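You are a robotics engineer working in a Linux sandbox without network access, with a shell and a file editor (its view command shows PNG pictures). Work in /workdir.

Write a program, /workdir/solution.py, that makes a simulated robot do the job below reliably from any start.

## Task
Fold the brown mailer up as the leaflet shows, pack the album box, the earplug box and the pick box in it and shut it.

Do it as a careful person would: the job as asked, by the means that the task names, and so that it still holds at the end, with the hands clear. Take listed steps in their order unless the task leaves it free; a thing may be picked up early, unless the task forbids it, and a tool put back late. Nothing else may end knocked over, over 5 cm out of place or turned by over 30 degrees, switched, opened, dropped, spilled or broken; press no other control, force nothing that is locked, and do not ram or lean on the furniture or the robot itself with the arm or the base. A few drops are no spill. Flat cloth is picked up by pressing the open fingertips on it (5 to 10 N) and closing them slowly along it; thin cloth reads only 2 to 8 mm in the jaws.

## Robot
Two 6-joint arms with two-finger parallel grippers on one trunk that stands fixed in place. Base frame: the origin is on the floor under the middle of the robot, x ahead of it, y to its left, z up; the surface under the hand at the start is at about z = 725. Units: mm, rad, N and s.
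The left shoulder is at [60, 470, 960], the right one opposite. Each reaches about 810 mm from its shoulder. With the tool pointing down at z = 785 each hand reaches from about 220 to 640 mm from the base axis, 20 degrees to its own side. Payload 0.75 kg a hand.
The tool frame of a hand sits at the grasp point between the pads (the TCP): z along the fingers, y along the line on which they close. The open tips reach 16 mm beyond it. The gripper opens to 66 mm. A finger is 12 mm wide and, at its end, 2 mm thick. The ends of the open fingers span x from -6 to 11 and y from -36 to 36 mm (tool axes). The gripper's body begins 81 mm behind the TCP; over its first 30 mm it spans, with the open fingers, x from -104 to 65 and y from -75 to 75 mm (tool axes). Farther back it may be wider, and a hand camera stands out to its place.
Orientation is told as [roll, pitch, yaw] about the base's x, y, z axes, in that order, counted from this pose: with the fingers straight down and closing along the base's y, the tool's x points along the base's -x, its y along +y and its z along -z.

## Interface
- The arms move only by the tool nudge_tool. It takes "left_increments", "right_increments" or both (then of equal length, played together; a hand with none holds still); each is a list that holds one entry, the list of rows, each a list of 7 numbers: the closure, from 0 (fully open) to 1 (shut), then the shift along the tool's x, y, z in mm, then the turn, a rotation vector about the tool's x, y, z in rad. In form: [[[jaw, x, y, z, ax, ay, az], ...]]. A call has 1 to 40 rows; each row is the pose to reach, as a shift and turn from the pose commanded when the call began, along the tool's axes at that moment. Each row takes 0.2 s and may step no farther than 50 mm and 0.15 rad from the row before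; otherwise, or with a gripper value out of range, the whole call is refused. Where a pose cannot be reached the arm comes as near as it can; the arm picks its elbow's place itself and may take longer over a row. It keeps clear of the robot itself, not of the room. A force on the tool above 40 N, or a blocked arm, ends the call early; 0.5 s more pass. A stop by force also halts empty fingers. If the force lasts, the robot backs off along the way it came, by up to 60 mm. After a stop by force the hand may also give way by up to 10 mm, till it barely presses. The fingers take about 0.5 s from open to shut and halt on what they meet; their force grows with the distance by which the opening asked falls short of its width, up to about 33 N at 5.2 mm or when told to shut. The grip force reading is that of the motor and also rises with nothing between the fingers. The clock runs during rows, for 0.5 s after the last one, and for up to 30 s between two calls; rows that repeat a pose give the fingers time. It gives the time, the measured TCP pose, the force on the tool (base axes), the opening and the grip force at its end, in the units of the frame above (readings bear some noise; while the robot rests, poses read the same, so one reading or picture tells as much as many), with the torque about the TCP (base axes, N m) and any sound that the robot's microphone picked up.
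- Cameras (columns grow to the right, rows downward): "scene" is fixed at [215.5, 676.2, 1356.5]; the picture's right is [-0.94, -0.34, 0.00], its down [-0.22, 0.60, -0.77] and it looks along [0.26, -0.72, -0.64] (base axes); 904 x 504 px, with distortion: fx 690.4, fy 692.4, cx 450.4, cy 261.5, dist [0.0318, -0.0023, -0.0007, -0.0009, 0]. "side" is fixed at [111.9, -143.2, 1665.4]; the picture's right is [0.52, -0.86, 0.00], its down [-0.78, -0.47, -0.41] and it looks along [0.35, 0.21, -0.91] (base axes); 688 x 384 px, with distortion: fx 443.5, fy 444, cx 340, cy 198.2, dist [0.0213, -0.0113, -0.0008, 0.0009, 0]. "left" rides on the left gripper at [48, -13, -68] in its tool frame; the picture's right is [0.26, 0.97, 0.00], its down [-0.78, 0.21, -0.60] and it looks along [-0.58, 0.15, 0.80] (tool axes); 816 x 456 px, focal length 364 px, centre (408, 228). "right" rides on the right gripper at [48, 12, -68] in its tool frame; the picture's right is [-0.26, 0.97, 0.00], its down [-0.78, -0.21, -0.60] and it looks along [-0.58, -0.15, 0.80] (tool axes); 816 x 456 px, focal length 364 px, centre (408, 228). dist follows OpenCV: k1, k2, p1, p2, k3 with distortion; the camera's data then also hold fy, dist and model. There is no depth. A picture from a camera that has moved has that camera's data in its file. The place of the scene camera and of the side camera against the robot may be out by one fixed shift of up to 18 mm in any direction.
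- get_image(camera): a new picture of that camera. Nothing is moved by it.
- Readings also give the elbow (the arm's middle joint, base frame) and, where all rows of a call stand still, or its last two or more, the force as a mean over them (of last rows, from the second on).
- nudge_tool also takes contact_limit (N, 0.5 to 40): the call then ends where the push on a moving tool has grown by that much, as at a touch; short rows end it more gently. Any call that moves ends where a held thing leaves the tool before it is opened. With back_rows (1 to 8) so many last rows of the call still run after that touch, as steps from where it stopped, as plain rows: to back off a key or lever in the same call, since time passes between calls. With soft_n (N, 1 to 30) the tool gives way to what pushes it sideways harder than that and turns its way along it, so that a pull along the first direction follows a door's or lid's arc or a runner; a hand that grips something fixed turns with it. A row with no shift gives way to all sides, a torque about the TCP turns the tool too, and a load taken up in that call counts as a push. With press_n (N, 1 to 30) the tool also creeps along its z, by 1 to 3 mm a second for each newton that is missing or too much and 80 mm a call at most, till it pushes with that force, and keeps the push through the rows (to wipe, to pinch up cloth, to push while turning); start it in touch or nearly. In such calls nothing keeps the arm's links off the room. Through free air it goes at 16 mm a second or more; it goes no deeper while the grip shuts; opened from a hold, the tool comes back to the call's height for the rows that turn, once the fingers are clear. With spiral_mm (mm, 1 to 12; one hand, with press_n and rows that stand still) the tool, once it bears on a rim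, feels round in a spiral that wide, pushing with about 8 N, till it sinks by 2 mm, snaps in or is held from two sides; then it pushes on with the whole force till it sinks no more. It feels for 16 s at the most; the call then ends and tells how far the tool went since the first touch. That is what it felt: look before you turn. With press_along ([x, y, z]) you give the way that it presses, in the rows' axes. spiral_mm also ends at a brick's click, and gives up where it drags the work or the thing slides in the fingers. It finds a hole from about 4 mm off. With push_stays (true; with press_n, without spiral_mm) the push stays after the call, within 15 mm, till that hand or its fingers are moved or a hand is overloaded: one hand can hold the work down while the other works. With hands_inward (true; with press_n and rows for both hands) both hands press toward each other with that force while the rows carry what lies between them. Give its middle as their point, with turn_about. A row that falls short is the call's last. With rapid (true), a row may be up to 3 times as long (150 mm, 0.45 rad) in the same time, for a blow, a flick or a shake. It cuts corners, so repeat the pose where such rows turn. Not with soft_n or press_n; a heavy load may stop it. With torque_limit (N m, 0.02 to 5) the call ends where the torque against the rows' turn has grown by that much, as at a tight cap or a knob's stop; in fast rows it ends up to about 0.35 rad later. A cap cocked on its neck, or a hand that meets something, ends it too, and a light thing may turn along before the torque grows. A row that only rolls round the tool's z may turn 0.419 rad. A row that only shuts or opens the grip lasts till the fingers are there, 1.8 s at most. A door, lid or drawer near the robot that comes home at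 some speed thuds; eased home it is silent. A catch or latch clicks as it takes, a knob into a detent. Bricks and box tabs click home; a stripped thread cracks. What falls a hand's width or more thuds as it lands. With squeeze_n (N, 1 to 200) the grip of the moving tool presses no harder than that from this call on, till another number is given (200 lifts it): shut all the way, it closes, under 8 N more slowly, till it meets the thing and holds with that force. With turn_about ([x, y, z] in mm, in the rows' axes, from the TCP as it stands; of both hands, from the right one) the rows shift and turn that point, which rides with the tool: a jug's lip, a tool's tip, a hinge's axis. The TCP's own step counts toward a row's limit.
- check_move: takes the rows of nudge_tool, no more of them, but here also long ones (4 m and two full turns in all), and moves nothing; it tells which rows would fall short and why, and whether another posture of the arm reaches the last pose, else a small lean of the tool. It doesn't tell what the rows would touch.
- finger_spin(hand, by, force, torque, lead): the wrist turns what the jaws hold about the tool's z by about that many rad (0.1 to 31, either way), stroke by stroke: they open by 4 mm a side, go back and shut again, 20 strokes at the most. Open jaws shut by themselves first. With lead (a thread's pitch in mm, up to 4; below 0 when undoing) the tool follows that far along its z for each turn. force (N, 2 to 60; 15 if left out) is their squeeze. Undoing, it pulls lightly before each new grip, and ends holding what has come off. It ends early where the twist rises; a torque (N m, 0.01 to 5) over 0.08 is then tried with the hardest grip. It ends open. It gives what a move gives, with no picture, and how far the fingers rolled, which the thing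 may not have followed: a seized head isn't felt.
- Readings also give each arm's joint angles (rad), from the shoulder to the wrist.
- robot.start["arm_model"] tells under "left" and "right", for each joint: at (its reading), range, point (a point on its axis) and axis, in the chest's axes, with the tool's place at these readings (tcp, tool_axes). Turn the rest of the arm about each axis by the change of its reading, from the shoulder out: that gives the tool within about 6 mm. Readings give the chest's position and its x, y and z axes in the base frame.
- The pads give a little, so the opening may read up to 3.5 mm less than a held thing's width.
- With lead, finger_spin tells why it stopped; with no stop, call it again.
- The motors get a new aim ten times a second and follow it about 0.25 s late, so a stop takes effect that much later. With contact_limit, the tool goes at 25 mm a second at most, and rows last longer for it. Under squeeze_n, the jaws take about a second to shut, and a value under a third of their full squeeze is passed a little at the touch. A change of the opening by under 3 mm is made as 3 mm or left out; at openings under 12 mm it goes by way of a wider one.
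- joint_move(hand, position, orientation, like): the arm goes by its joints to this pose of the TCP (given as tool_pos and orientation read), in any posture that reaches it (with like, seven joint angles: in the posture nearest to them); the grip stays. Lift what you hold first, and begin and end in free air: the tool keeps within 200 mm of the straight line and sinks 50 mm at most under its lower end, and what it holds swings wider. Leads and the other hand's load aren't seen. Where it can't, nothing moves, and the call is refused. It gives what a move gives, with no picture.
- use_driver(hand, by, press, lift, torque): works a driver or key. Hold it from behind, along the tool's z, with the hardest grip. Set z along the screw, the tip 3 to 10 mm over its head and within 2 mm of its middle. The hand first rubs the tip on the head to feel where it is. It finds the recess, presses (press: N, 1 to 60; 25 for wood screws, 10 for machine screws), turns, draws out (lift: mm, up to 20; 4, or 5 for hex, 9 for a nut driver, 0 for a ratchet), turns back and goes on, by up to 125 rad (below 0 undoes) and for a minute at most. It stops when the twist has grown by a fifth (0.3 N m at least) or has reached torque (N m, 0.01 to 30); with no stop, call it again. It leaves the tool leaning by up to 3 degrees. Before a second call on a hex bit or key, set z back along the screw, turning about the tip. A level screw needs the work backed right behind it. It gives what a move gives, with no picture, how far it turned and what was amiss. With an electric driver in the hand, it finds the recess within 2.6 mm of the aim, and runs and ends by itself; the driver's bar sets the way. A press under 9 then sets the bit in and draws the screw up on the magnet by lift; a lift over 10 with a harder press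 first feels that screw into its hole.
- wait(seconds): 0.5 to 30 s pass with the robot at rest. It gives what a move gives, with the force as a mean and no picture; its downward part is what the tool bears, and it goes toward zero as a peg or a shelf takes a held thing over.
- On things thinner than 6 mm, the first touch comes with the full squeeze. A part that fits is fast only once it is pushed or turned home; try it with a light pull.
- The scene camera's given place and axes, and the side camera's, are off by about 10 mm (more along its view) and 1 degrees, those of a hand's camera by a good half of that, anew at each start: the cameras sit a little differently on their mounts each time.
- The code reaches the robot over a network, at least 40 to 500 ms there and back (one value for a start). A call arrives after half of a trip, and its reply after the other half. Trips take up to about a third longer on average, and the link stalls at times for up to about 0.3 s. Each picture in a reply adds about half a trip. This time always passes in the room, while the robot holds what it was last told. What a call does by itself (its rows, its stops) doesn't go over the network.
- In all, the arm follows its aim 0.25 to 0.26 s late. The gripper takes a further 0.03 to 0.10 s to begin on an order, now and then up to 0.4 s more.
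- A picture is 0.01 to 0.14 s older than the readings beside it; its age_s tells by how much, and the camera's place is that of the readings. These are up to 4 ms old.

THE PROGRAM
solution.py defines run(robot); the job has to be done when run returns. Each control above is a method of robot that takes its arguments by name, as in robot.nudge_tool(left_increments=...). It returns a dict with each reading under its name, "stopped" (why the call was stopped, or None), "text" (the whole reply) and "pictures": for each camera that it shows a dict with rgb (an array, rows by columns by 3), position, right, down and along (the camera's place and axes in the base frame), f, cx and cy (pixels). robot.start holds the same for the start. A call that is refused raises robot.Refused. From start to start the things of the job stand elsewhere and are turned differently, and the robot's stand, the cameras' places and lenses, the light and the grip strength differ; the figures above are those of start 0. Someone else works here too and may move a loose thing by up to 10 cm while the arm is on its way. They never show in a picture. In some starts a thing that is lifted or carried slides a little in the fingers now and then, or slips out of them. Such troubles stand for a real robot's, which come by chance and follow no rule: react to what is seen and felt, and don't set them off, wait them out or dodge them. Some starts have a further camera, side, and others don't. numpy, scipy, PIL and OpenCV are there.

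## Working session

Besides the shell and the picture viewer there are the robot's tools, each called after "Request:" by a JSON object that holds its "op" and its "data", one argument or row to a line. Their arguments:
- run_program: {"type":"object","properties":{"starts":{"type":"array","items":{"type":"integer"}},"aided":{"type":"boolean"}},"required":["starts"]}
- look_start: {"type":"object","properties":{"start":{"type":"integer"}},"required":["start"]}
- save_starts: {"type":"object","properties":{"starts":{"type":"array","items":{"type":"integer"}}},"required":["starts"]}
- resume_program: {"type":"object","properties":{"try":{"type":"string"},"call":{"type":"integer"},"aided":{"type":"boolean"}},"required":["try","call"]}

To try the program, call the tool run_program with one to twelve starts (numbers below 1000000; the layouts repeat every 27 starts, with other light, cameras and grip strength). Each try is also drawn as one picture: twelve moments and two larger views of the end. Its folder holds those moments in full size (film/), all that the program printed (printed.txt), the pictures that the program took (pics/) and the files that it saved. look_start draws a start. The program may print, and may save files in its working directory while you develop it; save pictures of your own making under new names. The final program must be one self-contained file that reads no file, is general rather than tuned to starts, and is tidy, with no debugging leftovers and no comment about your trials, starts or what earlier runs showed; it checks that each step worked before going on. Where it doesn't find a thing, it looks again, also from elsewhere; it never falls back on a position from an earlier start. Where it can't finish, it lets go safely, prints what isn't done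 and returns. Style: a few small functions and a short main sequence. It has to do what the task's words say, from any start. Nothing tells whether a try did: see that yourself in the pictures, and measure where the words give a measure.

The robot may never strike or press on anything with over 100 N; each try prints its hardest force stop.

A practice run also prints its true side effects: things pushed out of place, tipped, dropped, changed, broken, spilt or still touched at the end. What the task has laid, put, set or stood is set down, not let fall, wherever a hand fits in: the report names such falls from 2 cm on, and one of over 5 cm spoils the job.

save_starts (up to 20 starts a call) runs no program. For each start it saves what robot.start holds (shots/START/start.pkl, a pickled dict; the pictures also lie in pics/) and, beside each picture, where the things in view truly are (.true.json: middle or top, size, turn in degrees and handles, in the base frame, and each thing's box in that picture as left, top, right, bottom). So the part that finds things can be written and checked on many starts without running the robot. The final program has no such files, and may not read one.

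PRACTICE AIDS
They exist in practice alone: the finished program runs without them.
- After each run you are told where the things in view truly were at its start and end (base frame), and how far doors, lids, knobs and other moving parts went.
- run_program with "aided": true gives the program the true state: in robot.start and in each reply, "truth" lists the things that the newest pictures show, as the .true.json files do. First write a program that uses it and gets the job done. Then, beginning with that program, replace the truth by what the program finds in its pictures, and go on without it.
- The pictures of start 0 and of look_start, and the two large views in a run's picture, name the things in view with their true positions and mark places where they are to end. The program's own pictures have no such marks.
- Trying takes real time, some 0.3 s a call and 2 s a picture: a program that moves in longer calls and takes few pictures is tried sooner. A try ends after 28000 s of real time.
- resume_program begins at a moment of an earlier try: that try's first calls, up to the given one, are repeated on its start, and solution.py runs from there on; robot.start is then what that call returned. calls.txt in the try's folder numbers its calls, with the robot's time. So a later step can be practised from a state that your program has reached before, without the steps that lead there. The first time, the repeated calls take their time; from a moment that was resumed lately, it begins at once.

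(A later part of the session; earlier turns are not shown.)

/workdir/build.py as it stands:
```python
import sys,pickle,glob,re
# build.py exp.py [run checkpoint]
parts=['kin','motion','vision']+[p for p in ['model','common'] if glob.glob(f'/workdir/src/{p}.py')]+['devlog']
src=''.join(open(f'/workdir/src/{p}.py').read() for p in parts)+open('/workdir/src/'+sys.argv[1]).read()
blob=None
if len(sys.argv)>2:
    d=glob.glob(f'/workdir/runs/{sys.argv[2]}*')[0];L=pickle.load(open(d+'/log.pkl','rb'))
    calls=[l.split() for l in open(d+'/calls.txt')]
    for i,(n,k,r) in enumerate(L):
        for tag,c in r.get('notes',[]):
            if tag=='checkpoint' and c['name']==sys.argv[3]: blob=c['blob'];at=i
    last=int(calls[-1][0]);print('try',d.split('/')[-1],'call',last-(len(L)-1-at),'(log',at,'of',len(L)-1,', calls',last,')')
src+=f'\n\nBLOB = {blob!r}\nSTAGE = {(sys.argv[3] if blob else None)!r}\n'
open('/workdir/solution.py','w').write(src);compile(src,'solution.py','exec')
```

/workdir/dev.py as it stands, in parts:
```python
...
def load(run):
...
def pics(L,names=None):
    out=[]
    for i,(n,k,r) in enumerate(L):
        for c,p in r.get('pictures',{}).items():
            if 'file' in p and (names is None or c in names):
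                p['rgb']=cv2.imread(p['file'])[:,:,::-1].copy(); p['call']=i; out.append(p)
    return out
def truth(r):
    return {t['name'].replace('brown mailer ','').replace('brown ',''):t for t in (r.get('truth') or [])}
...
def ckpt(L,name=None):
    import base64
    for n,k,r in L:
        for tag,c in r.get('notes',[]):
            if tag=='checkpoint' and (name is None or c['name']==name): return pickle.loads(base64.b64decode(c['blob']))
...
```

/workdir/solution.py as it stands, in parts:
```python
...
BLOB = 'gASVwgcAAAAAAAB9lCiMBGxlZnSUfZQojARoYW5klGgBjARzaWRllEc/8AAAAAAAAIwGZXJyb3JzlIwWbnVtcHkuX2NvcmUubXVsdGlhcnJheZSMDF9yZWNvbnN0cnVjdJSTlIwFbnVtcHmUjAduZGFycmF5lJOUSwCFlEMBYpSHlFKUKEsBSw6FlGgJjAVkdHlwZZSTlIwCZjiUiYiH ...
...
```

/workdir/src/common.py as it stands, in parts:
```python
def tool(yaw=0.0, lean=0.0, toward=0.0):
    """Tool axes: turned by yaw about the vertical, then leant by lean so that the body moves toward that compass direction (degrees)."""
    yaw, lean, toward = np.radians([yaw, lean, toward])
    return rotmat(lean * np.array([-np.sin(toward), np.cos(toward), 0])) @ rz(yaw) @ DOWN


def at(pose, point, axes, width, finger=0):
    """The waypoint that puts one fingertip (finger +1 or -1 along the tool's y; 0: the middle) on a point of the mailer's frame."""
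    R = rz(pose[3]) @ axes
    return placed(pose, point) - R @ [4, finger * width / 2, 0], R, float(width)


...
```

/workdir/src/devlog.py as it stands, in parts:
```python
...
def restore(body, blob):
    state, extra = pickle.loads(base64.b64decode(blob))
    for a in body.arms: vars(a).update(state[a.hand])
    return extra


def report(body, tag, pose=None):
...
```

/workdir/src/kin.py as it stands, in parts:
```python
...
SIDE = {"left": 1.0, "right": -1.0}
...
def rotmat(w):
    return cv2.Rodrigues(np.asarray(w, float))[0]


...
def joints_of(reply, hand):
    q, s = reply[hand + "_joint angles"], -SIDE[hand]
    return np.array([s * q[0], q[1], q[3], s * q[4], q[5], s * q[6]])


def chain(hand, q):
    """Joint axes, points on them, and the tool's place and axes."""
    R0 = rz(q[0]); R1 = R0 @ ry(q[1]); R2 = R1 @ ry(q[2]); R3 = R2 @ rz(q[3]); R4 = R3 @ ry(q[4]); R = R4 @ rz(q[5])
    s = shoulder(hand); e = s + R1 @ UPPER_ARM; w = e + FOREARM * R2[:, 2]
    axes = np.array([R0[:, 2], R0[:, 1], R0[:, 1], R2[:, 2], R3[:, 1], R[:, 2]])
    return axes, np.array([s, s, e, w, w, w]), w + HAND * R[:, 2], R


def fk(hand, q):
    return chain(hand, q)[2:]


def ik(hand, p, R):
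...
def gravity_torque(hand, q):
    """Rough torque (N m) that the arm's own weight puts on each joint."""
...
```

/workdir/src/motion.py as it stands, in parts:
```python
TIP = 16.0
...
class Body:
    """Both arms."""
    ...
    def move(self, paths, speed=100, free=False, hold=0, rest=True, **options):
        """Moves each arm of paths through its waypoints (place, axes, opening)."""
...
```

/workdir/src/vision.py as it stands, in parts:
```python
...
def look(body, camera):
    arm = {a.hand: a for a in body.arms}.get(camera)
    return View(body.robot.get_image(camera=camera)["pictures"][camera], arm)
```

Request:
{"op": "resume_program", "data": {
  "try": "005_start21",
  "call": 28,
  "aided": true
}}

```text
start 21: the program ran to its end; ended at 138 s after 27 calls; force stops 0; side effects: mailer is still touched; picture: runs/006_start21/film.png
truly, at the start (base frame, mm): brown mailer middle [347.0, 9.0, 726.0], turned -91.0 degrees; album box middle [275.0, 307.0, 733.0], turned 87.0 degrees; brown mailer inside top [351.0, 9.0, 728.0], turned -91.0 degrees; earplug box middle [574.0, -264.0, 733.0], turned 62.0 degrees; pick box middle [545.0, 206.0, 733.0], turned 86.0 degrees; brown mailer right outer wall middle [345.0, -110.0, 726.0], turned to -0.0 degrees (shut 90.0, open 0.0); brown mailer right wall top middle [344.0, -149.0, 726.0], turned to -0.0 degrees (shut 90.0, open 0.0); brown mailer right front ear middle [262.0, -90.0, 726.0], turned to -0.0 degrees (shut 90.0, open 0.0); brown mailer right back ear middle [428.0, -94.0, 726.0], turned to 0.0 degrees (shut 90.0, open 0.0); brown mailer right inner wall middle [343.0, -187.0, 726.0], turned to -0.0 degrees (shut 90.0, open 0.0); brown mailer front wall middle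 [263.0, 11.0, 726.0], turned to 0.0 degrees (shut 90.0, open 0.0); brown mailer back wall middle [432.0, 7.0, 726.0], turned to -0.0 degrees (shut 90.0, open 0.0); brown mailer right lid wing middle [511.0, -93.0, 726.0], turned to 0.0 degrees (shut 90.0, open 0.0); brown mailer left inner wall middle [352.0, 205.0, 726.0], turned to -0.0 degrees (shut 90.0, open 0.0); brown mailer lid middle [515.0, 5.0, 726.0], turned to -0.0 degrees (shut 90.0, open 0.0); brown mailer left wall top middle [351.0, 167.0, 726.0], turned to -0.0 degrees (shut 90.0, open 0.0)
truly, at the end (base frame, mm): brown mailer middle [350.0, 0.0, 726.0], turned -91.0 degrees; album box middle [275.0, 307.0, 733.0], turned 87.0 degrees; brown mailer inside top [354.0, 0.0, 728.0], turned -91.0 degrees; earplug box middle [574.0, -264.0, 733.0], turned 62.0 degrees; pick box middle [545.0, 206.0, 733.0], turned 86.0 degrees; brown mailer right outer wall middle [349.0, -119.0, 727.0], turned to 0.0 degrees (shut 90.0, open 0.0); brown mailer back wall middle [435.0, -1.0, 726.0], turned to 0.0 degrees (shut 90.0, open 0.0); brown mailer right back ear middle [432.0, -102.0, 727.0], turned to 0.0 degrees (shut 90.0, open 0.0); brown mailer front wall middle [266.0, 1.0, 727.0], turned to 0.1 degrees (shut 90.0, open 0.0); brown mailer right front ear middle [267.0, -101.0, 727.0], turned to 0.0 degrees (shut 90.0, open 0.0); brown mailer left inner wall middle [352.0, 196.0, 730.0], turned to 2.3 degrees (shut 90.0, open 0.0); brown mailer right wall top middle [349.0, -158.0, 727.0], turned to -0.0 degrees (shut 90.0, open 0.0); brown mailer left wall top middle [352.0, 158.0, 727.0], turned to 3.3 degrees (shut 90.0, open 0.0); brown mailer left outer wall middle [352.0, 119.0, 726.0], turned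 to -0.0 degrees (shut 90.0, open 0.0); brown mailer right inner wall middle [349.0, -196.0, 727.0], turned to -0.0 degrees (shut 90.0, open 0.0); brown mailer left front ear middle [268.0, 102.0, 727.0], turned to -0.0 degrees (shut 90.0, open 0.0)
truly, parts that move: brown mailer right outer wall turns from 90 (shut) to 0 (open) degrees: -0 at the start, -0 to -0 on the way, 0 at the end; brown mailer right wall top turns from 90 (shut) to 0 (open) degrees: -0 at the start, -0 to -0 on the way, -0 at the end; brown mailer right front ear turns from 90 (shut) to 0 (open) degrees: -0 at the start, -0 to -0 on the way, 0 at the end; brown mailer right back ear turns from 90 (shut) to 0 (open) degrees: 0 at the start, 0 to 0 on the way, 0 at the end; brown mailer right inner wall turns from 90 (shut) to 0 (open) degrees: -0 at the start, -0 to -0 on the way, -0 at the end; brown mailer front wall turns from 90 (shut) to 0 (open) degrees: 0 at the start, 0 to 0.1 on the way, 0.1 at the end; brown mailer back wall turns from 90 (shut) to 0 (open) degrees: -0 at the start, -0 to -0 on the way, 0 at the end; brown mailer right lid wing turns from 90 (shut) to 0 (open) degrees: 0 at the start, 0 to 0 on the way, 0 at the end
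  1 above: l(0,239,6.3) e(0.3,-1.1,0.3) w40 r(0,-49,7.8) e(0.2,0.6,-0.2) w0 | M[347, 9, 726] -91 t0 
  2 down 3: l(2,237,4.0) e(1.8,-1.0,1.1) w40 r(1,-50,4.0) e(1.2,0.3,1.0) w0 | M[347, 9, 726] -91 t0 
  3 down 1: l(0,237,2.0) e(0.3,-0.9,1.0) w40 r(1,-48,3.6) e(1.0,1.7,2.6) w0 | M[348, 10, 726] -91 t0 
  4 down -1: l(0,238,0.3) e(0.2,-0.3,1.3) w40 r(1,-48,3.5) e(1.3,2.3,4.6) w0 | M[348, 11, 726] -91 t0 
  5 down -3: l(1,237,0.4) e(0.7,-0.4,1.5) w40 r(1,-47,4.0) e(1.4,2.8,7.0) w0 | M[348, 11, 726] -91 t0 
  7 in 232: l(4,237,0.9) e(4.3,5.2,2.0) w40 r(2,-48,3.3) e(2.0,2.4,6.3) w0 | M[348, 11, 726] -91 t0 
  8 in 228: l(6,237,0.3) e(6.2,9.3,1.3) w40 r(2,-47,3.5) e(2.2,2.7,6.6) w0 | M[348, 11, 726] -91 t0 
  9 in 224: l(8,235,0.6) e(8.9,11.6,1.7) w40 r(3,-47,3.6) e(2.7,2.6,6.7) w0 | M[349, 9, 726] -92 t0 
 10 in 215: l(11,229,0.6) e(11.5,13.8,1.7) w40 r(6,-49,3.6) e(5.7,0.6,6.7) w0 | M[351, 2, 726] -91 t0 
 13 arc 10: l(5,223,23.2) e(5.9,11.4,-0.7) w41 r(6,-49,3.6) e(5.7,0.6,6.7) w0 | M[350, -1, 726] -91 t0 LIW=8 LWT=8
 14 arc 30: l(1,195,68.6) e(0.8,-0.8,2.2) w40 r(6,-49,3.6) e(6.1,0.6,6.7) w0 | M[350, -1, 726] -91 t0 LIW=2 LWT=3
 15 arc 2: l(-1,211,7.6) e(-0.6,-1.6,1.8) w40 r(6,-49,3.6) e(6.1,0.6,6.7) w0 | M[350, -1, 726] -91 t0 LIW=2 LWT=2
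 16 arc 60: l(-0,149,114.9) e(-0.5,0.7,0.9) w40 r(6,-49,3.6) e(6.1,0.6,6.7) w0 | M[350, -1, 726] -91 t0 LIW=2 LWT=3
 17 arc 10: l(-0,210,25.3) e(-0.1,-1.0,1.4) w40 r(6,-49,3.6) e(6.1,0.6,6.7) w0 | M[350, -1, 726] -91 t0 LIW=2 LWT=3
 18 wait: l(-0,210,25.3) e(-0.1,-1.0,1.4) w40 r(6,-49,3.6) e(6.1,0.6,6.7) w0 | M[350, 0, 726] -91 t0 LIW=2 LWT=3
 19 arc 90: l(-1,84,130.0) e(-0.6,1.2,-1.5) w40 r(6,-49,3.2) e(6.0,1.2,6.2) w0 | M[350, 0, 726] -91 t0 LWT=3
 20 arc 20: l(-2,204,46.9) e(-1.7,-0.9,1.1) w40 r(6,-49,3.2) e(6.0,1.2,6.2) w0 | M[350, 0, 726] -91 t0 LIW=2 LWT=3
 22 wait: l(-2,204,46.9) e(-1.7,-0.9,1.1) w40 r(6,-49,3.2) e(6.0,1.2,6.2) w0 | M[350, 0, 726] -91 t0 LIW=2 LWT=3
 23 arc 110: l(0,39,123.5) e(0.6,0.2,-0.1) w40 r(6,-49,3.2) e(6.0,1.2,6.2) w0 | M[350, 0, 726] -91 t0 
 25 arc 40: l(-1,182,86.3) e(-1.0,-0.9,1.4) w40 r(6,-49,3.2) e(6.0,1.2,6.2) w0 | M[350, 0, 726] -91 t0 LIW=2 LWT=3
 26 wait: l(-1,182,86.3) e(-1.0,-0.9,1.4) w40 r(6,-49,3.2) e(6.0,1.2,6.2) w0 | M[350, 0, 726] -91 t0 LIW=2 LWT=3
```

```bash
cd /workdir; cat > src/exp3.py <<'E'


def arc(hinge, r, a):
    a = np.radians(a)
    return hinge + r * np.cos(a), 1.4 + r * np.sin(a)


def main(robot):
    body = Body(robot); L, R = body.arms
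    pose = restore(body, BLOB)["pose"]
    hold = tool(-30, 25, -124); T = tool(0, 50, 90)
    body.move({R: [at(pose, (0, -50, 60), hold, 0), at(pose, (0, -50, 8), hold, 0)], L: [at(pose, (0, 240, 80), T, 40, 1), at(pose, (0, 240, 6), T, 40, 1)]}, 150, free=True); report(body, "above", pose)
    body.move({R: [at(pose, (0, -50, -10), hold, 0)], L: [at(pose, (0, 237, 0.7), T, 40, 1)]}, 20); report(body, f"down", pose); print(R.force)
    body.move({L: [at(pose, (0, 226, 1.2), T, 40, 1)]}, 20); report(body, f"in", pose)
    for a in (8, 16, 24, 32):
        body.move({L: [at(pose, (0, *arc(156, 70, a)), T, 40, 1)]}, 40); report(body, f"lift {a}", pose)
    look(body, "scene")
    body.move({L: [at(pose, (0, 240, 35), T, 40, 1), at(pose, (0, 245, 2.5), T, 40, 1)]}, 60); report(body, f"off", pose)
    body.move({L: [at(pose, (0, 213, 2.5), T, 40, 1)]}, 40); report(body, f"under", pose)
    def go(v, z):
        body.move({L: [at(pose, (0, v, z), T, 40, 1)]}, 80); report(body, f"go {v} {z}", pose)
    for v, z in [(205, 25), (195, 45), (213, 3), (195, 45), (170, 62), (205, 10), (170, 62), (150, 70), (130, 70), (190, 10)]:
        go(v, z)
    body.robot.wait(seconds=10); report(body, "wait", pose)
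    look(body, "scene")
    for v, z in [(150, 50), (130, 30), (130, 3), (120, 25), (100, 45), (130, 3), (100, 45), (84, 55), (130, 10)]:
        go(v, z)
        if v == 84: look(body, "scene")
    body.robot.wait(seconds=10); report(body, "wait", pose)
    look(body, "scene")
E
python3 build.py exp3.py 005 cal
```

```text
try 005_start21 call 28 (log 28 of 43 , calls 43 )
```

Request:
{"op": "resume_program", "data": {
  "try": "005_start21",
  "call": 28,
  "aided": true
}}

```text
start 21: the program ran to its end; ended at 152 s after 34 calls; force stops 0; side effects: mailer is still touched; picture: runs/007_start21/film.png
truly, at the start (base frame, mm): brown mailer middle [347.0, 9.0, 726.0], turned -91.0 degrees; album box middle [275.0, 307.0, 733.0], turned 87.0 degrees; brown mailer inside top [351.0, 9.0, 728.0], turned -91.0 degrees; earplug box middle [574.0, -264.0, 733.0], turned 62.0 degrees; pick box middle [545.0, 206.0, 733.0], turned 86.0 degrees; brown mailer right outer wall middle [345.0, -110.0, 726.0], turned to -0.0 degrees (shut 90.0, open 0.0); brown mailer right wall top middle [344.0, -149.0, 726.0], turned to -0.0 degrees (shut 90.0, open 0.0); brown mailer right front ear middle [262.0, -90.0, 726.0], turned to -0.0 degrees (shut 90.0, open 0.0); brown mailer right back ear middle [428.0, -94.0, 726.0], turned to 0.0 degrees (shut 90.0, open 0.0); brown mailer right inner wall middle [343.0, -187.0, 726.0], turned to -0.0 degrees (shut 90.0, open 0.0); brown mailer front wall middle [263.0, 11.0, 726.0], turned to 0.0 degrees (shut 90.0, open 0.0); brown mailer back wall middle [432.0, 7.0, 726.0], turned to -0.0 degrees (shut 90.0, open 0.0); brown mailer right lid wing middle [511.0, -93.0, 726.0], turned to 0.0 degrees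 (shut 90.0, open 0.0); brown mailer left inner wall middle [352.0, 205.0, 726.0], turned to -0.0 degrees (shut 90.0, open 0.0); brown mailer lid middle [515.0, 5.0, 726.0], turned to -0.0 degrees (shut 90.0, open 0.0); brown mailer left wall top middle [351.0, 167.0, 726.0], turned to -0.0 degrees (shut 90.0, open 0.0)
truly, at the end (base frame, mm): brown mailer middle [352.0, 13.0, 726.0], turned -92.0 degrees; album box middle [275.0, 307.0, 733.0], turned 87.0 degrees; brown mailer inside top [356.0, 13.0, 728.0], turned -92.0 degrees; earplug box middle [574.0, -264.0, 733.0], turned 62.0 degrees; pick box middle [545.0, 206.0, 733.0], turned 86.0 degrees; brown mailer left outer wall middle [356.0, 132.0, 727.0], turned to 0.0 degrees (shut 90.0, open 0.0); brown mailer left wall top middle [357.0, 171.0, 727.0], turned to -0.1 degrees (shut 90.0, open 0.0); brown mailer right outer wall middle [349.0, -105.0, 727.0], turned to 0.0 degrees (shut 90.0, open 0.0); brown mailer left inner wall middle [359.0, 209.0, 727.0], turned to 0.1 degrees (shut 90.0, open 0.0); brown mailer left front ear middle [273.0, 118.0, 727.0], turned to 0.0 degrees (shut 90.0, open 0.0); brown mailer right back ear middle [432.0, -91.0, 727.0], turned to 0.0 degrees (shut 90.0, open 0.0); brown mailer left back ear middle [438.0, 112.0, 727.0], turned to -0.0 degrees (shut 90.0, open 0.0); brown mailer right front ear middle [266.0, -85.0, 727.0], turned to 0.0 degrees (shut 90.0, open 0.0); brown mailer back wall middle [437.0, 11.0, 726.0], turned to 0.0 degrees (shut 90.0, open 0.0); brown mailer front wall middle [268.0, 16.0, 727.0], turned to 0.1 degrees (shut 90.0, open 0.0); brown mailer right wall top middle [347.0, -144.0, 727.0], turned to -0.0 degrees (shut 90.0, open 0.0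)
truly, parts that move: brown mailer right outer wall turns from 90 (shut) to 0 (open) degrees: -0 at the start, -0 to -0 on the way, 0 at the end; brown mailer right wall top turns from 90 (shut) to 0 (open) degrees: -0 at the start, -0 to -0 on the way, -0 at the end; brown mailer right front ear turns from 90 (shut) to 0 (open) degrees: -0 at the start, -0 to -0 on the way, 0 at the end; brown mailer right back ear turns from 90 (shut) to 0 (open) degrees: 0 at the start, 0 to 0 on the way, 0 at the end; brown mailer right inner wall turns from 90 (shut) to 0 (open) degrees: -0 at the start, -0 to -0 on the way, -0 at the end; brown mailer front wall turns from 90 (shut) to 0 (open) degrees: 0 at the start, 0 to 0.1 on the way, 0.1 at the end; brown mailer back wall turns from 90 (shut) to 0 (open) degrees: -0 at the start, -0 to -0 on the way, 0 at the end; brown mailer right lid wing turns from 90 (shut) to 0 (open) degrees: 0 at the start, 0 to 0 on the way, 0 at the end
8.4,13.4) w0 | M[351, 13, 726] -92 t0 
  9 off: l(0,245,3.3) e(0.5,-0.4,0.8) w40 r(5,-41,3.6) e(5.2,8.7,13.6) w0 | M[351, 13, 726] -92 t0 
 10 under: l(0,214,3.3) e(0.3,0.6,0.8) w40 r(6,-42,3.6) e(6.1,8.2,13.6) w0 | M[352, 12, 726] -92 t0 
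 11 go 205 25: l(-2,206,24.7) e(-2.1,0.8,-0.3) w40 r(6,-42,3.6) e(6.1,8.2,13.6) w0 | M[352, 12, 726] -92 t0 
 12 go 195 45: l(1,194,46.4) e(1.2,-0.5,1.5) w40 r(6,-42,3.6) e(6.1,8.2,13.6) w0 | M[352, 13, 726] -92 t0 
 13 go 213 3: l(-1,212,4.3) e(-0.8,-1.3,1.4) w40 r(6,-42,3.6) e(6.1,8.2,13.6) w0 | M[352, 13, 726] -92 t0 
 14 go 195 45: l(-2,195,45.5) e(-1.5,0.2,0.5) w40 r(6,-42,3.7) e(6.2,8.3,13.7) w0 | M[352, 13, 726] -92 t0 
 15 go 170 62: l(-1,170,62.3) e(-0.6,0.1,0.4) w40 r(6,-42,3.7) e(6.2,8.3,13.7) w0 | M[352, 13, 726] -92 t0 
 16 go 205 10: l(-2,204,10.4) e(-2.0,-0.7,0.5) w40 r(6,-42,3.7) e(6.2,8.3,13.7) w0 | M[352, 13, 726] -92 t0 
 17 go 170 62: l(1,169,63.1) e(0.8,-0.5,1.2) w40 r(6,-42,2.7) e(6.0,7.9,12.7) w0 | M[352, 13, 726] -92 t0 
 18 go 150 70: l(-1,150,70.3) e(-0.7,0.1,0.2) w40 r(6,-42,2.7) e(6.0,7.9,12.7) w0 | M[352, 13, 726] -92 t0 
 19 go 130 70: l(-1,130,70.4) e(-0.5,-0.3,0.4) w40 r(6,-42,2.7) e(6.0,7.9,12.7) w0 | M[352, 13, 726] -92 t0 
 20 go 190 10: l(-1,189,9.6) e(-1.0,-0.5,-0.4) w40 r(6,-42,2.7) e(6.0,7.9,12.7) w0 | M[352, 13, 726] -92 t0 
 21 wait: l(-1,189,9.6) e(-1.0,-0.5,-0.4) w40 r(6,-42,2.7) e(6.0,7.9,12.7) w0 | M[352, 13, 726] -92 t0 
 23 go 150 50: l(-1,150,51.0) e(-1.0,-0.0,1.0) w40 r(6,-42,3.0) e(6.2,8.3,13.0) w0 | M[352, 13, 726] -92 t0 
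 24 go 130 30: l(-2,130,29.8) e(-1.6,0.0,-0.2) w40 r(6,-41,3.2) e(6.4,8.6,13.2) w0 | M[352, 13, 726] -92 t0 
 25 go 130 3: l(-2,129,4.3) e(-1.7,-1.0,1.3) w40 r(6,-41,3.2) e(6.4,8.6,13.2) w0 | M[352, 13, 726] -92 t0 
 26 go 120 25: l(-1,120,24.6) e(-0.7,0.1,-0.3) w40 r(6,-41,3.2) e(6.4,8.6,13.2) w0 | M[352, 13, 726] -92 t0 
 27 go 100 45: l(-1,101,45.0) e(-1.0,0.6,-0.0) w40 r(6,-41,3.2) e(6.4,8.6,13.2) w0 | M[352, 13, 726] -92 t0 
 28 go 130 3: l(-2,129,3.4) e(-2.2,-0.7,0.4) w40 r(6,-41,3.2) e(6.4,8.6,13.2) w0 | M[352, 13, 726] -92 t0 
 29 go 100 45: l(0,100,45.7) e(0.1,-0.1,0.8) w40 r(6,-41,3.2) e(6.4,8.6,13.2) w0 | M[352, 13, 726] -92 t0 
 30 go 84 55: l(0,85,54.8) e(0.1,0.6,-0.2) w40 r(6,-41,3.2) e(6.4,8.6,13.2) w0 | M[352, 13, 726] -92 t0 
 32 go 130 10: l(-2,129,10.1) e(-2.4,-1.1,0.2) w40 r(6,-41,3.2) e(6.4,8.6,13.2) w0 | M[352, 13, 726] -92 t0 
 33 wait: l(-2,129,10.1) e(-2.4,-1.1,0.2) w40 r(6,-41,3.2) e(6.4,8.6,13.2) w0 | M[352, 13, 726] -92 t0
```

```bash
cd /workdir; cat > show.py <<'E'
from dev import *
# show.py run cam [cols] [x0 y0 x1 y1] : montage of a run's pictures
L=load(sys.argv[1]);P=[p for p in pics(L,sys.argv[2].split(',')) if p['call']>0 and p['call']>=int(os.environ.get('FROM',0)) and p['call']<=int(os.environ.get('TO',9999))]
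cols=int(sys.argv[3]) if len(sys.argv)>3 else 3;W=int(os.environ.get('W',1500))//cols;ims=[]
for p in P:
    im=p['rgb'][:,:,::-1]
    if len(sys.argv)>4 and p['name'] not in SIDE: x0,y0,x1,y1=map(int,sys.argv[4:8]);im=im[y0:y1,x0:x1]
    im=(255*(im/255.)**0.75).astype(np.uint8)
    H=int(W*im.shape[0]/im.shape[1]) if not ims else ims[0].shape[0]
    im=cv2.resize(im,(W,H),interpolation=cv2.INTER_AREA if W<im.shape[1] else cv2.INTER_CUBIC);cv2.putText(im,f"{p['call']} {p['name']}",(3,16),0,0.55,(0,0,255),2);ims.append(im)
while len(ims)%cols: ims.append(ims[0]*0)
cv2.imwrite('/workdir/pics/a.png',np.vstack([np.hstack(ims[i:i+cols]) for i in range(0,len(ims),cols)]))
E
python3 show.py 007 scene 4 280 60 620 440
```

```text
(no output)
```

View /workdir/pics/a.png

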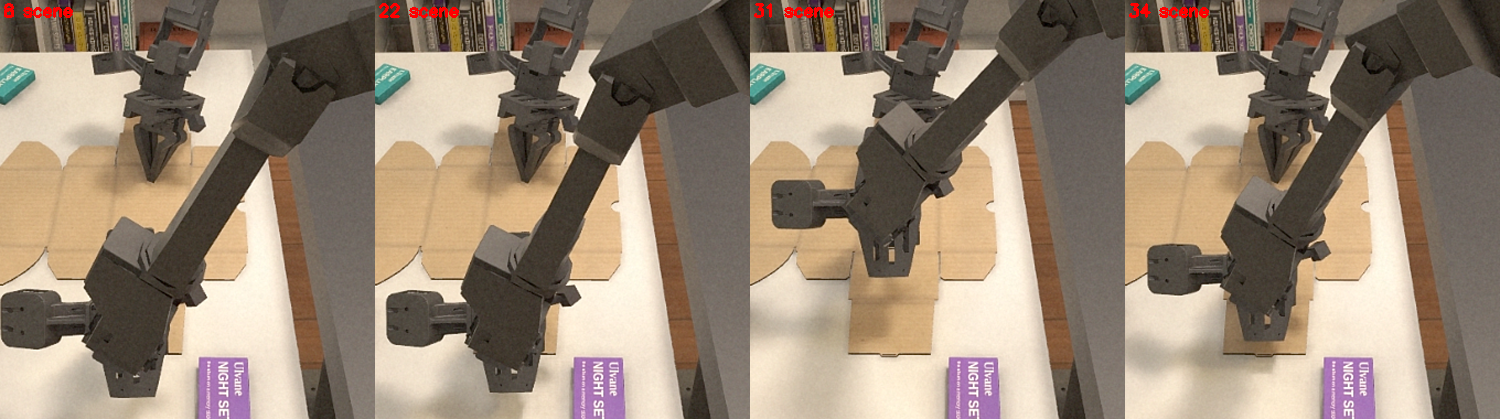

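```bash
cd /workdir; head -9 runs/007_start21/printed.txt; ls -l --time-style=full-iso runs/007_start21/ runs/007_start21/pics | cut -c30-; head -32 runs/007_start21/calls.txt | tail -6
```

```text
  1 above: l(1,239,6.8) e(0.6,-0.6,0.9) w40 r(-0,-48,8.3) e(-0.3,1.6,0.3) w0 | M[347, 9, 726] -91 t0 
  2 down: l(-1,238,2.4) e(-0.7,0.9,1.6) w40 r(4,-43,2.8) e(3.8,6.5,12.8) w0 | M[350, 12, 726] -91 t0 
[-5.3 -9.9 16.3]
  3 in: l(1,237,2.4) e(2.0,11.7,1.1) w40 r(4,-44,2.8) e(3.9,6.5,12.8) w0 | M[350, 12, 726] -92 t0 
  4 lift 8: l(-1,224,12.2) e(-0.7,-0.9,1.0) w40 r(4,-43,3.5) e(4.5,7.4,13.5) w0 | M[351, 12, 726] -92 t0 
  5 lift 16: l(-1,222,21.4) e(-1.2,-0.8,0.7) w40 r(4,-43,3.5) e(4.5,7.4,13.5) w0 | M[351, 13, 726] -92 t0 
  6 lift 24: l(1,219,31.3) e(0.9,-0.9,1.5) w40 r(4,-43,3.5) e(4.5,7.4,13.5) w0 | M[351, 13, 726] -92 t0 
  7 lift 32: l(-1,215,38.8) e(-0.8,-0.2,0.3) w40 r(5,-42,3.4) e(5.1,8.4,13.4) w0 | M[351, 13, 726] -92 t0 
  9 off: l(0,245,3.3) e(0.5,-0.4,0.8) w40 r(5,-41,3.6) e(5.2,8.7,13.6) w0 | M[351, 13, 726] -92 t0 


277 1970-01-01 00:00:00.000000000 +0000 calls.txt
096 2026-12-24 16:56:31.242232503 +0000 film
112 1970-01-01 00:00:00.000000000 +0000 film.png
297 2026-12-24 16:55:53.706234188 +0000 log.pkl
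096 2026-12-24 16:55:53.659416719 +0000 pics
206 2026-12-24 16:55:51.006234310 +0000 printed.txt
178 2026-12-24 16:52:21.259661508 +0000 solution.py



75 1970-01-01 00:00:00.000000000 +0000 048_scene.json
81 1970-01-01 00:00:00.000000000 +0000 048_scene.png
75 1970-01-01 00:00:00.000000000 +0000 067_scene.json
31 1970-01-01 00:00:00.000000000 +0000 067_scene.png
75 1970-01-01 00:00:00.000000000 +0000 078_scene.json
64 1970-01-01 00:00:00.000000000 +0000 078_scene.png
75 1970-01-01 00:00:00.000000000 +0000 082_scene.json
46 1970-01-01 00:00:00.000000000 +0000 082_scene.png
27 59.3 s get_image
28 63.0 s nudge_tool
29 68.3 s nudge_tool
30 70.7 s nudge_tool
31 72.9 s nudge_tool
32 74.8 s nudge_tool
```

```bash
cd /workdir; python3 - <<'E'
from dev import *
L=load('004')
for h in SIDE:
    D=[]
    for i,(n,k,r) in enumerate(L):
        for tag,c in r.get('notes',[]):
            if c['h']!=h: continue
            qc=ik(h,c['p'],c['R']); q=joints_of(r,h); ax,pt,p,R=chain(h,q)
            F=np.array(r[h+'_contact_force']);T=np.array(r[h+'_ft_torque'])
            tau=np.cross(ax,(p-pt)/1000)@F+ax@T
            D.append((q-qc,tau,gravity_torque(h,q)))
    E,TA,G=map(np.array,zip(*D))
    for j in range(6):
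        A=np.c_[E[:,j],G[:,j],E[:,j]*0+1] if j in (1,2) else np.c_[E[:,j],G[:,j]+1e-9];x=np.linalg.lstsq(A,TA[:,j],rcond=None)[0];print(h,j,x,np.std(A@x-TA[:,j]).round(3),np.std(TA[:,j]).round(3))
E
```

```text
left 0 [       26.9 -26703645.7] 0.253 0.274
left 1 [-2.91  0.09 -0.52] 0.647 0.652
left 2 [182.     0.36  -3.03] 0.624 1.835
left 3 [ 8.95 -0.16] 0.132 0.133
left 4 [-138.87   -0.4 ] 1.026 1.15
left 5 [10.5  -1.18] 0.037 0.074
right 0 [      24.73 51425311.74] 0.227 0.25
right 1 [ 8.82  0.11 -0.94] 0.545 0.557
right 2 [194.67  -0.25  -0.58] 0.684 1.661
right 3 [ 5.32 -0.2 ] 0.123 0.123
right 4 [-133.88    0.88] 0.969 1.081
right 5 [ 6.7  -0.69] 0.04 0.063
```

```bash
cd /workdir; python3 - <<'E'
from dev import *
L=load('004')
for h in SIDE:
  for mode in ['lin','full',0.02,0.1,0.3]:
    A=[];B=[];A2=[];B2=[]
    for i,(n,k,r) in enumerate(L):
        for tag,c in r.get('notes',[]):
            if c['h']!=h: continue
            qc=ik(h,c['p'],c['R']); q=joints_of(r,h); ax,pt,p,R=chain(h,q)
            J=np.cross(ax,(p-pt)/1000);G=gravity_torque(h,q)
            if mode=='lin': P=np.linalg.pinv(J)
            elif mode=='full': P=np.linalg.inv(np.c_[J,ax])[:3]
            else: P=np.linalg.pinv(np.c_[J,ax*mode])[:3] if 0 else np.linalg.solve(np.c_[J,ax].T@np.c_[J,ax]+np.diag([0,0,0,1,1,1])*mode,np.c_[J,ax].T)[:3]
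            A.append(np.c_[P*(q-qc),(P*G)[:,1:5]]);B.append(r[h+'_contact_force'])
    A=np.vstack(A);B=np.concatenate(B);x=np.linalg.lstsq(A,B,rcond=None)[0];print(h,mode,x,np.std(A@x-B).round(2),np.std(B).round(2))
E
```

```text
left lin [ 45.1   65.71 284.47  70.49 189.03  -0.    -0.12  -0.68  -1.94  -2.47] 1.32 3.6
left full [ 28.98  84.56  75.26  97.3  -30.03   8.56  -0.15  -0.17  -3.02  -0.33] 0.94 3.6
left 0.02 [ 30.28  86.47  78.67 120.19 -25.35   9.01  -0.16  -0.17  -3.35  -0.36] 0.94 3.6
left 0.1 [ 33.4   91.13  91.24 126.06  -2.37  12.38  -0.17  -0.21  -2.7   -0.41] 0.96 3.6
left 0.3 [ 33.62  93.98 118.83  63.    60.83  18.81  -0.17  -0.28  -1.15  -0.81] 1.04 3.6
right lin [ 43.15  74.01 312.78  66.43 213.81   0.    -0.14  -0.69  -0.21  -2.7 ] 1.34 3.4
right full [ 28.43  84.88  85.77  29.96 -70.24  -1.34  -0.17  -0.18  -0.59   0.99] 0.96 3.4
right 0.02 [ 30.01  86.91  88.92  59.69 -67.06  -1.89  -0.18  -0.19  -1.21   1.07] 0.97 3.4
right 0.1 [ 34.09  92.28 100.1  117.4  -41.84   0.88  -0.19  -0.2   -2.17   1.01] 1.02 3.4
right 0.3 [ 36.73  97.16 126.3   84.57  50.95   5.58  -0.19  -0.24  -1.19  -0.32] 1.11 3.4
```

```bash
cd /workdir; cat >> dev.py <<'E'
def sent_of(L,state):
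    S={h:state[h]['sent'] for h in SIDE};out=[]
    for n,k,r in L:
        for h in SIDE:
            if h+'_increments' in k:
                row=k[h+'_increments'][0][-1];p,R=S[h];S[h]=(p+R@row[1:4],R@rotmat(row[4:7]))
        out.append(dict(S))
    return out
E
python3 - <<'E'
from dev import *
st,_=ckpt(load('005'))
for run,idx in [('006',[1,3,5,7,8,9,10,13]),('007',[1,2,3,4,9])]:
    L=load(run);S=sent_of(L,st)
    for i in idx:
      r=L[i][2]
      for h in SIDE:
        if h=='right' and i>5 or h=='left' and i<3: continue
        q=joints_of(r,h);qc=ik(h,*S[i][h]);ax,pt,p,R=chain(h,q);G=gravity_torque(h,q)
        F=np.array(r[h+'_contact_force']);T=np.array(r[h+'_ft_torque'])
        print(run,i,h,'err',np.round((q-qc)*1000-G*[0,2.25,2.6,15,20,0]),'F',F,'T',T,'tau_w',np.cross(ax,(pt[3]-pt)/1000)[:3]@F,'tau_tcp',np.cross(ax,(p-pt)/1000)@F+ax@T)
E
```

```text
006 1 right err [-2. -5.  3.  6. -3. -9.] F [ 0.5 -1.   0.1] T [0.02 0.07 0.  ] tau_w [-0.45 -0.03  0.08] tau_tcp [-0.5   0.07  0.17 -0.02 -0.04  0.04]
006 3 left err [-4. -7. -1. -2.  3.  2.] F [ 1.8 -0.8  0.5] T [ 0.1  -0.01  0.07] tau_w [-0.12 -0.31 -0.6 ] tau_tcp [ 0.22 -0.55 -0.85 -0.34 -0.07 -0.03]
006 3 right err [  1. -10.   1.   4.  -3.  -1.] F [-3.  -2.8  3.1] T [ 0.01 -0.06 -0.01] tau_w [ 0.15 -1.15  0.37] tau_tcp [ 0.43 -0.75  0.77 -0.08  0.51 -0.02]
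006 5 left err [ 3. -7. -0. -5.  8.  2.] F [1.6 0.9 1.9] T [0.07 0.08 0.  ] tau_w [ 0.38 -0.7  -0.56] tau_tcp [ 0.63 -0.85 -0.71 -0.27  0.01 -0.06]
006 5 right err [  1. -19.  -3.  -1.   3.   2.] F [-2.9 -3.8  7.9] T [-0.05  0.06 -0.01] tau_w [-0.17 -3.18 -0.38] tau_tcp [ 0.09 -2.93 -0.13  0.08  0.57  0.04]
006 7 left err [22. -8.  5.  0. 10.  9.] F [-1.3  5.3  3.2] T [ 0.09 -0.01 -0.08] tau_w [ 1.53 -0.81  0.41] tau_tcp [ 1.29 -0.63  0.58  0.29 -0.14  0.06]
006 8 left err [34. -7.  6.  2. 10.  6.] F [-3.6  8.1  4.9] T [ 0.11 -0.07 -0.14] tau_w [ 2.23 -1.11  1.08] tau_tcp [ 1.61 -0.71  1.48  0.67 -0.1   0.15]
006 9 left err [42. -8.  5.  2.  8.  8.] F [-1.5  9.8  5. ] T [ 0.11 -0.01 -0.14] tau_w [ 2.89 -1.28  0.59] tau_tcp [ 2.63 -1.04  0.83  0.4  -0.42  0.1 ]
006 10 left err [48. -9.  5. -1.  7.  9.] F [-2.1 10.4  6.4] T [ 0.16 -0.01 -0.14] tau_w [ 3.03 -1.66  0.72] tau_tcp [ 2.7  -1.39  0.99  0.44 -0.3   0.11]
006 13 left err [34.  2.  1.  7. -2. -1.] F [ 0.6  7.5 -1. ] T [ 0.17 -0.03 -0.01] tau_w [2.33 0.39 0.5 ] tau_tcp [ 2.48  0.63  0.74  0.31 -1.22  0.04]
007 1 right err [ -2.  -6.   3.  17.  -7. -16.] F [-0.4 -1.3  0. ] T [ 0.07 -0.03 -0.06] tau_w [-0.17  0.04  0.3 ] tau_tcp [-0.26  0.2   0.46  0.04  0.16  0.06]
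007 2 right err [  1. -28.  -4.   3.   2.  -4.] F [-5.3 -9.9 16.3] T [0.06 0.11 0.05] tau_w [-0.49 -6.49 -0.47] tau_tcp [-0.56 -6.    0.02 -0.01  0.5   0.01]
007 3 left err [41. -9. 15. 17. 16. -4.] F [-6.4 14.1 12.6] T [ 0.34  0.22 -0.15] tau_w [ 3.84 -3.18  1.57] tau_tcp [ 2.81 -2.26  2.49  0.97  0.35 -0.07]
007 3 right err [  1. -28.  -4.   1.   2.  -4.] F [-4.2 -8.2 16.2] T [0.04 0.11 0.04] tau_w [-0.47 -6.53 -0.93] tau_tcp [-0.55 -6.37 -0.77 -0.01  0.16  0.02]
007 4 left err [-0.  3. -4. -0.  5.  2.] F [ 1.1 -0.7 -2.6] T [ 0.04 -0.03 -0.04] tau_w [-0.12  0.73 -0.1 ] tau_tcp [ 0.    0.67 -0.16  0.   -0.41  0.05]
007 4 right err [  1. -28.  -6.   1.   1.  -4.] F [-4.  -6.9 14.3] T [-0.05  0.14  0.07] tau_w [-0.24 -5.78 -0.85] tau_tcp [-0.23 -5.57 -0.65 -0.02  0.21 -0.02]
007 9 left err [-2. -7.  2.  4.  4. -9.] F [-0.8  0.3  1.4] T [-0.02  0.08 -0.02] tau_w [ 0.04 -0.37  0.12] tau_tcp [-0.1  -0.24  0.25  0.07  0.26 -0.05]
```

```bash
cd /workdir; cat >> src/common.py <<'E'


STIFFNESS = np.array([55.0, 250.0, 220.0, 80.0, 80.0, 30.0])


def pushing(arm, waypoint, force):
    """The waypoint to aim at, so that the soft arm, held up at this one, pushes with that force (N)."""
    p, R, width = waypoint
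    q = ik(arm.hand, p - TIP * R[:, 2], R)
    axes, points, _, _ = chain(arm.hand, q)
    p, R = fk(arm.hand, q + np.cross(axes, (p - points) / 1000) @ force / STIFFNESS)
    return p + TIP * R[:, 2], R, width
E
cat > src/exp3.py <<'E'


def arc(hinge, r, a):
    a = np.radians(a)
    return hinge + r * np.cos(a), 1.4 + r * np.sin(a)


def main(robot):
    body = Body(robot); L, R = body.arms
    pose = restore(body, BLOB)["pose"]
    hold = tool(-30, 25, -124); T = tool(0, 50, 90)
    body.move({R: [at(pose, (0, -50, 60), hold, 0), at(pose, (0, -50, 8), hold, 0)], L: [at(pose, (25, 236, 80), T, 40, 1), at(pose, (25, 236, 6), T, 40, 1)]}, 180, free=True); report(body, "above", pose)
    h = at(pose, (0, -50, 3), hold, 0)
    body.move({R: [h, pushing(R, h, [0, 0, -14])], L: [at(pose, (25, 235, 0), T, 40, 1), pushing(L, at(pose, (25, 235, 0), T, 40, 1), [0, 0, -3])]}, 30); report(body, f"down", pose); print(R.force)
    body.move({L: [pushing(L, at(pose, (25, 229, 0), T, 40, 1), [0, -6, -3])]}, 20); report(body, f"in", pose)
    for a in (8, 20, 35):
        d = np.radians(a)
        body.move({L: [pushing(L, at(pose, (25, *arc(156, 73, a)), T, 40, 1), [0, -4 * np.cos(d), -4 * np.sin(d)])]}, 40); report(body, f"lift {a}", pose)
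    look(body, "scene")
    body.move({L: [at(pose, (25, 240, 35), T, 40, 1), at(pose, (25, 240, 2), T, 40, 1)]}, 100); report(body, f"off", pose)
    body.move({L: [at(pose, (25, 213, 1.5), T, 40, 1)]}, 60); report(body, f"under", pose)
    def go(v, z):
        body.move({L: [at(pose, (25, v, z), T, 40, 1)]}, 120); report(body, f"go {v} {z}", pose)
    go(205, 25)
    if robot.truth["left inner wall"]["now"] + robot.truth["left wall top"]["now"] + robot.truth["left outer wall"]["now"] < 10: return
    for v, z in [(180, 55), (213, 3), (180, 55), (140, 70), (190, 10)]:
        go(v, z)
    body.robot.wait(seconds=5); report(body, "wait", pose)
    look(body, "scene")
    for v, z in [(150, 3), (130, 3), (120, 25), (100, 45), (130, 3), (100, 45), (84, 55), (130, 10)]:
        go(v, z)
        if v == 84: look(body, "scene")
    body.robot.wait(seconds=5); report(body, "wait", pose)
    look(body, "scene")
E
python3 build.py exp3.py 005 cal
```

```text
try 005_start21 call 28 (log 28 of 43 , calls 43 )
```

Request:
{"op": "resume_program", "data": {
  "try": "005_start21",
  "call": 28,
  "aided": true
}}

```text
start 21: the program ran to its end; ended at 128 s after 28 calls; force stops 0; side effects: mailer is still touched; mailer left roll is still touched; mailer left inner is still touched; picture: runs/008_start21/film.png
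truly, at the start (base frame, mm): brown mailer middle [347.0, 9.0, 726.0], turned -91.0 degrees; album box middle [275.0, 307.0, 733.0], turned 87.0 degrees; brown mailer inside top [351.0, 9.0, 728.0], turned -91.0 degrees; earplug box middle [574.0, -264.0, 733.0], turned 62.0 degrees; pick box middle [545.0, 206.0, 733.0], turned 86.0 degrees; brown mailer right outer wall middle [345.0, -110.0, 726.0], turned to -0.0 degrees (shut 90.0, open 0.0); brown mailer right wall top middle [344.0, -149.0, 726.0], turned to -0.0 degrees (shut 90.0, open 0.0); brown mailer right front ear middle [262.0, -90.0, 726.0], turned to -0.0 degrees (shut 90.0, open 0.0); brown mailer right back ear middle [428.0, -94.0, 726.0], turned to 0.0 degrees (shut 90.0, open 0.0); brown mailer right inner wall middle [343.0, -187.0, 726.0], turned to -0.0 degrees (shut 90.0, open 0.0); brown mailer front wall middle [263.0, 11.0, 726.0], turned to 0.0 degrees (shut 90.0, open 0.0); brown mailer back wall middle [432.0, 7.0, 726.0], turned to -0.0 degrees (shut 90.0, open 0.0); brown mailer right lid wing middle [511.0, -93.0, 726.0], turned to 0.0 degrees (shut 90.0, open 0.0); brown mailer left inner wall middle [352.0, 205.0, 726.0], turned to -0.0 degrees (shut 90.0, open 0.0); brown mailer lid middle [515.0, 5.0, 726.0], turned to -0.0 degrees (shut 90.0, open 0.0); brown mailer left wall top middle [351.0, 167.0, 726.0], turned to -0.0 degrees (shut 90.0, open 0.0)
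truly, at the end (base frame, mm): brown mailer middle [354.0, 1.0, 726.0], turned -96.0 degrees; album box middle [275.0, 307.0, 733.0], turned 87.0 degrees; brown mailer inside top [358.0, 1.0, 728.0], turned -96.0 degrees; earplug box middle [574.0, -264.0, 733.0], turned 62.0 degrees; pick box middle [545.0, 206.0, 733.0], turned 86.0 degrees; brown mailer left wall top middle [368.0, 130.0, 785.0], turned to -2.4 degrees (shut 90.0, open 0.0); brown mailer left inner wall middle [371.0, 157.0, 811.0], turned to -5.6 degrees (shut 90.0, open 0.0); brown mailer left outer wall middle [365.0, 106.0, 755.0], turned to 51.8 degrees (shut 90.0, open 0.0); brown mailer right outer wall middle [341.0, -117.0, 727.0], turned to 0.0 degrees (shut 90.0, open 0.0); brown mailer left back ear middle [448.0, 93.0, 727.0], turned to 0.1 degrees (shut 90.0, open 0.0); brown mailer right back ear middle [426.0, -109.0, 727.0], turned to 0.1 degrees (shut 90.0, open 0.0); brown mailer right front ear middle [261.0, -91.0, 727.0], turned to 0.1 degrees (shut 90.0, open 0.0); brown mailer right wall top middle [337.0, -156.0, 727.0], turned to -0.0 degrees (shut 90.0, open 0.0); brown mailer back wall middle [438.0, -8.0, 726.0], turned to 0.0 degrees (shut 90.0, open 0.0); brown mailer front wall middle [270.0, 10.0, 727.0], turned to 0.1 degrees (shut 90.0, open 0.0); brown mailer left front ear middle [283.0, 111.0, 727.0], turned to 0.0 degrees (shut 90.0, open 0.0)
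truly, parts that move: brown mailer right outer wall turns from 90 (shut) to 0 (open) degrees: -0 at the start, -0 to 0.1 on the way, 0 at the end; brown mailer right wall top turns from 90 (shut) to 0 (open) degrees: -0 at the start, -0 to -0 on the way, -0 at the end; brown mailer right front ear turns from 90 (shut) to 0 (open) degrees: -0 at the start, -0 to 0.1 on the way, 0.1 at the end; brown mailer right back ear turns from 90 (shut) to 0 (open) degrees: 0 at the start, 0 to 0.1 on the way, 0.1 at the end; brown mailer right inner wall turns from 90 (shut) to 0 (open) degrees: -0 at the start, -0 to -0 on the way, -0 at the end; brown mailer front wall turns from 90 (shut) to 0 (open) degrees: 0 at the start, 0 to 0.1 on the way, 0.1 at the end; brown mailer back wall turns from 90 (shut) to 0 (open) degrees: -0 at the start, -0 to -0 on the way, 0 at the end; brown mailer right lid wing turns from 90 (shut) to 0 (open) degrees: 0 at the start, 0 to 0 on the way, 0 at the end
) w0 | M[348, 7, 726] -92 t0 LIW=4 LWT=4
  5 lift 20: l(26,226,26.6) e(6.0,8.5,0.3) w40 r(0,-51,3.2) e(9.6,13.8,20.8) w0 | M[348, 7, 726] -92 t0 LIW=10 LWT=10
  6 lift 35: l(26,218,42.5) e(6.2,8.6,0.4) w40 r(-0,-52,2.7) e(9.1,13.1,20.2) w0 | M[347, 7, 726] -92 t0 LIW=15 LOW=1 LWT=16
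  8 off: l(25,240,2.6) e(0.4,0.0,0.6) w40 r(-0,-52,3.7) e(9.4,13.5,21.3) w0 | M[347, 7, 726] -92 t0 LWT=1
  9 under: l(32,228,1.1) e(7.4,15.1,-0.2) w41 r(0,-53,3.3) e(9.8,12.2,20.9) w0 | M[349, 6, 726] -93 t0 LWT=1
 10 go 205 25: l(34,224,24.2) e(9.9,18.4,-0.7) w41 r(1,-54,3.1) e(10.5,11.1,20.6) w0 | M[350, 5, 726] -93 t0 LIW=10 LWT=10
 11 go 180 55: l(38,187,64.6) e(12.9,7.0,9.7) w40 r(1,-54,3.4) e(10.8,10.7,21.0) w0 | M[351, 4, 726] -94 t0 LIW=56 LWT=9
 12 go 213 3: l(24,213,4.0) e(-0.5,-0.1,1.0) w40 r(1,-55,2.7) e(10.2,9.6,20.2) w0 | M[350, 3, 726] -94 t0 LIW=21 LWT=1
 13 go 180 55: l(26,181,54.9) e(0.8,0.9,-0.1) w40 r(1,-55,2.8) e(10.4,10.0,20.4) w0 | M[350, 3, 726] -94 t0 LIW=41 LOW=10 LWT=8
 14 go 140 70: l(26,142,70.3) e(1.0,2.5,0.3) w40 r(1,-55,2.8) e(10.4,10.0,20.4) w0 | M[350, 3, 726] -94 t0 LIW=77 LOW=12 LWT=15
 15 go 190 10: l(23,190,9.8) e(-2.0,-0.2,-0.2) w40 r(1,-55,2.8) e(10.4,10.0,20.4) w0 | M[351, 3, 726] -94 t0 LIW=38 LOW=1 LWT=4
 16 wait: l(23,190,9.8) e(-2.0,-0.2,-0.2) w40 r(1,-55,2.8) e(10.4,10.0,20.4) w0 | M[351, 3, 726] -94 t0 LIW=38 LOW=1 LWT=4
 18 go 150 3: l(26,154,2.3) e(0.8,3.5,-0.7) w40 r(1,-55,3.0) e(10.6,10.3,20.6) w0 | M[351, 3, 726] -94 t0 LIW=38 LOW=4 LWT=4
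 19 go 130 3: l(27,141,0.6) e(2.4,11.2,-2.4) w40 r(2,-55,3.0) e(11.4,9.8,20.6) w0 | M[351, 3, 726] -94 t0 LIW=38 LOW=8 LWT=4
 20 go 120 25: l(31,135,20.7) e(6.4,15.0,-4.1) w41 r(2,-55,3.0) e(11.4,9.8,20.6) w0 | M[352, 3, 726] -95 t0 LIW=25 LOW=24 LWT=3
 21 go 100 45: l(35,108,50.9) e(10.7,8.0,6.0) w40 r(3,-56,2.8) e(12.1,8.9,20.4) w0 | M[353, 2, 726] -96 t0 LIW=-8 LOW=60 LWT=-7
 22 go 130 3: l(32,139,10.1) e(6.6,8.8,8.1) w42 r(3,-56,2.8) e(12.1,8.9,20.4) w0 | M[354, 1, 726] -96 t0 LIW=-32 LOW=47
 23 go 100 45: l(29,103,47.5) e(3.9,3.0,2.5) w40 r(3,-56,2.8) e(12.1,8.9,20.4) w0 | M[354, 1, 726] -96 t0 LIW=-31 LOW=71 LWT=-7
 24 go 84 55: l(27,86,56.1) e(2.5,1.9,1.2) w40 r(3,-56,2.8) e(12.1,8.9,20.4) w0 | M[354, 2, 726] -96 t0 LIW=-13 LOW=82 LWT=-3
 26 go 130 10: l(33,135,20.8) e(7.7,5.3,11.5) w41 r(4,-56,3.0) e(13.1,8.6,20.6) w0 | M[354, 1, 726] -96 t0 LIW=-7 LOW=53 LWT=-3
 27 wait: l(33,135,20.8) e(7.7,5.3,11.5) w41 r(4,-56,3.0) e(13.1,8.6,20.6) w0 | M[354, 1, 726] -96 t0 LIW=-6 LOW=52 LWT=-2
```

```bash
cd /workdir; head -9 runs/008*/printed.txt; python3 show.py 008 scene 4 280 60 620 440
```

```text
  1 above: l(24,234,6.7) e(-0.8,-1.6,0.8) w40 r(-1,-49,7.8) e(-1.3,1.2,-0.2) w0 | M[347, 9, 726] -91 t0 
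  2 down: l(25,235,0.9) e(1.3,-0.9,3.6) w39 r(-0,-50,2.7) e(9.2,15.3,20.3) w0 | M[348, 9, 726] -91 t0 
[ 1.2  1.8 12.9]
  3 in: l(25,230,0.8) e(9.2,13.2,1.5) w40 r(0,-51,3.2) e(9.6,13.8,20.8) w0 | M[348, 7, 726] -92 t0 
  4 lift 8: l(25,230,12.2) e(5.5,9.8,-0.2) w41 r(0,-51,3.2) e(9.6,13.8,20.8) w0 | M[348, 7, 726] -92 t0 LIW=4 LWT=4
  5 lift 20: l(26,226,26.6) e(6.0,8.5,0.3) w40 r(0,-51,3.2) e(9.6,13.8,20.8) w0 | M[348, 7, 726] -92 t0 LIW=10 LWT=10
  6 lift 35: l(26,218,42.5) e(6.2,8.6,0.4) w40 r(-0,-52,2.7) e(9.1,13.1,20.2) w0 | M[347, 7, 726] -92 t0 LIW=15 LOW=1 LWT=16
  8 off: l(25,240,2.6) e(0.4,0.0,0.6) w40 r(-0,-52,3.7) e(9.4,13.5,21.3) w0 | M[347, 7, 726] -92 t0 LWT=1
  9 under: l(32,228,1.1) e(7.4,15.1,-0.2) w41 r(0,-53,3.3) e(9.8,12.2,20.9) w0 | M[349, 6, 726] -93 t0 LWT=1
```

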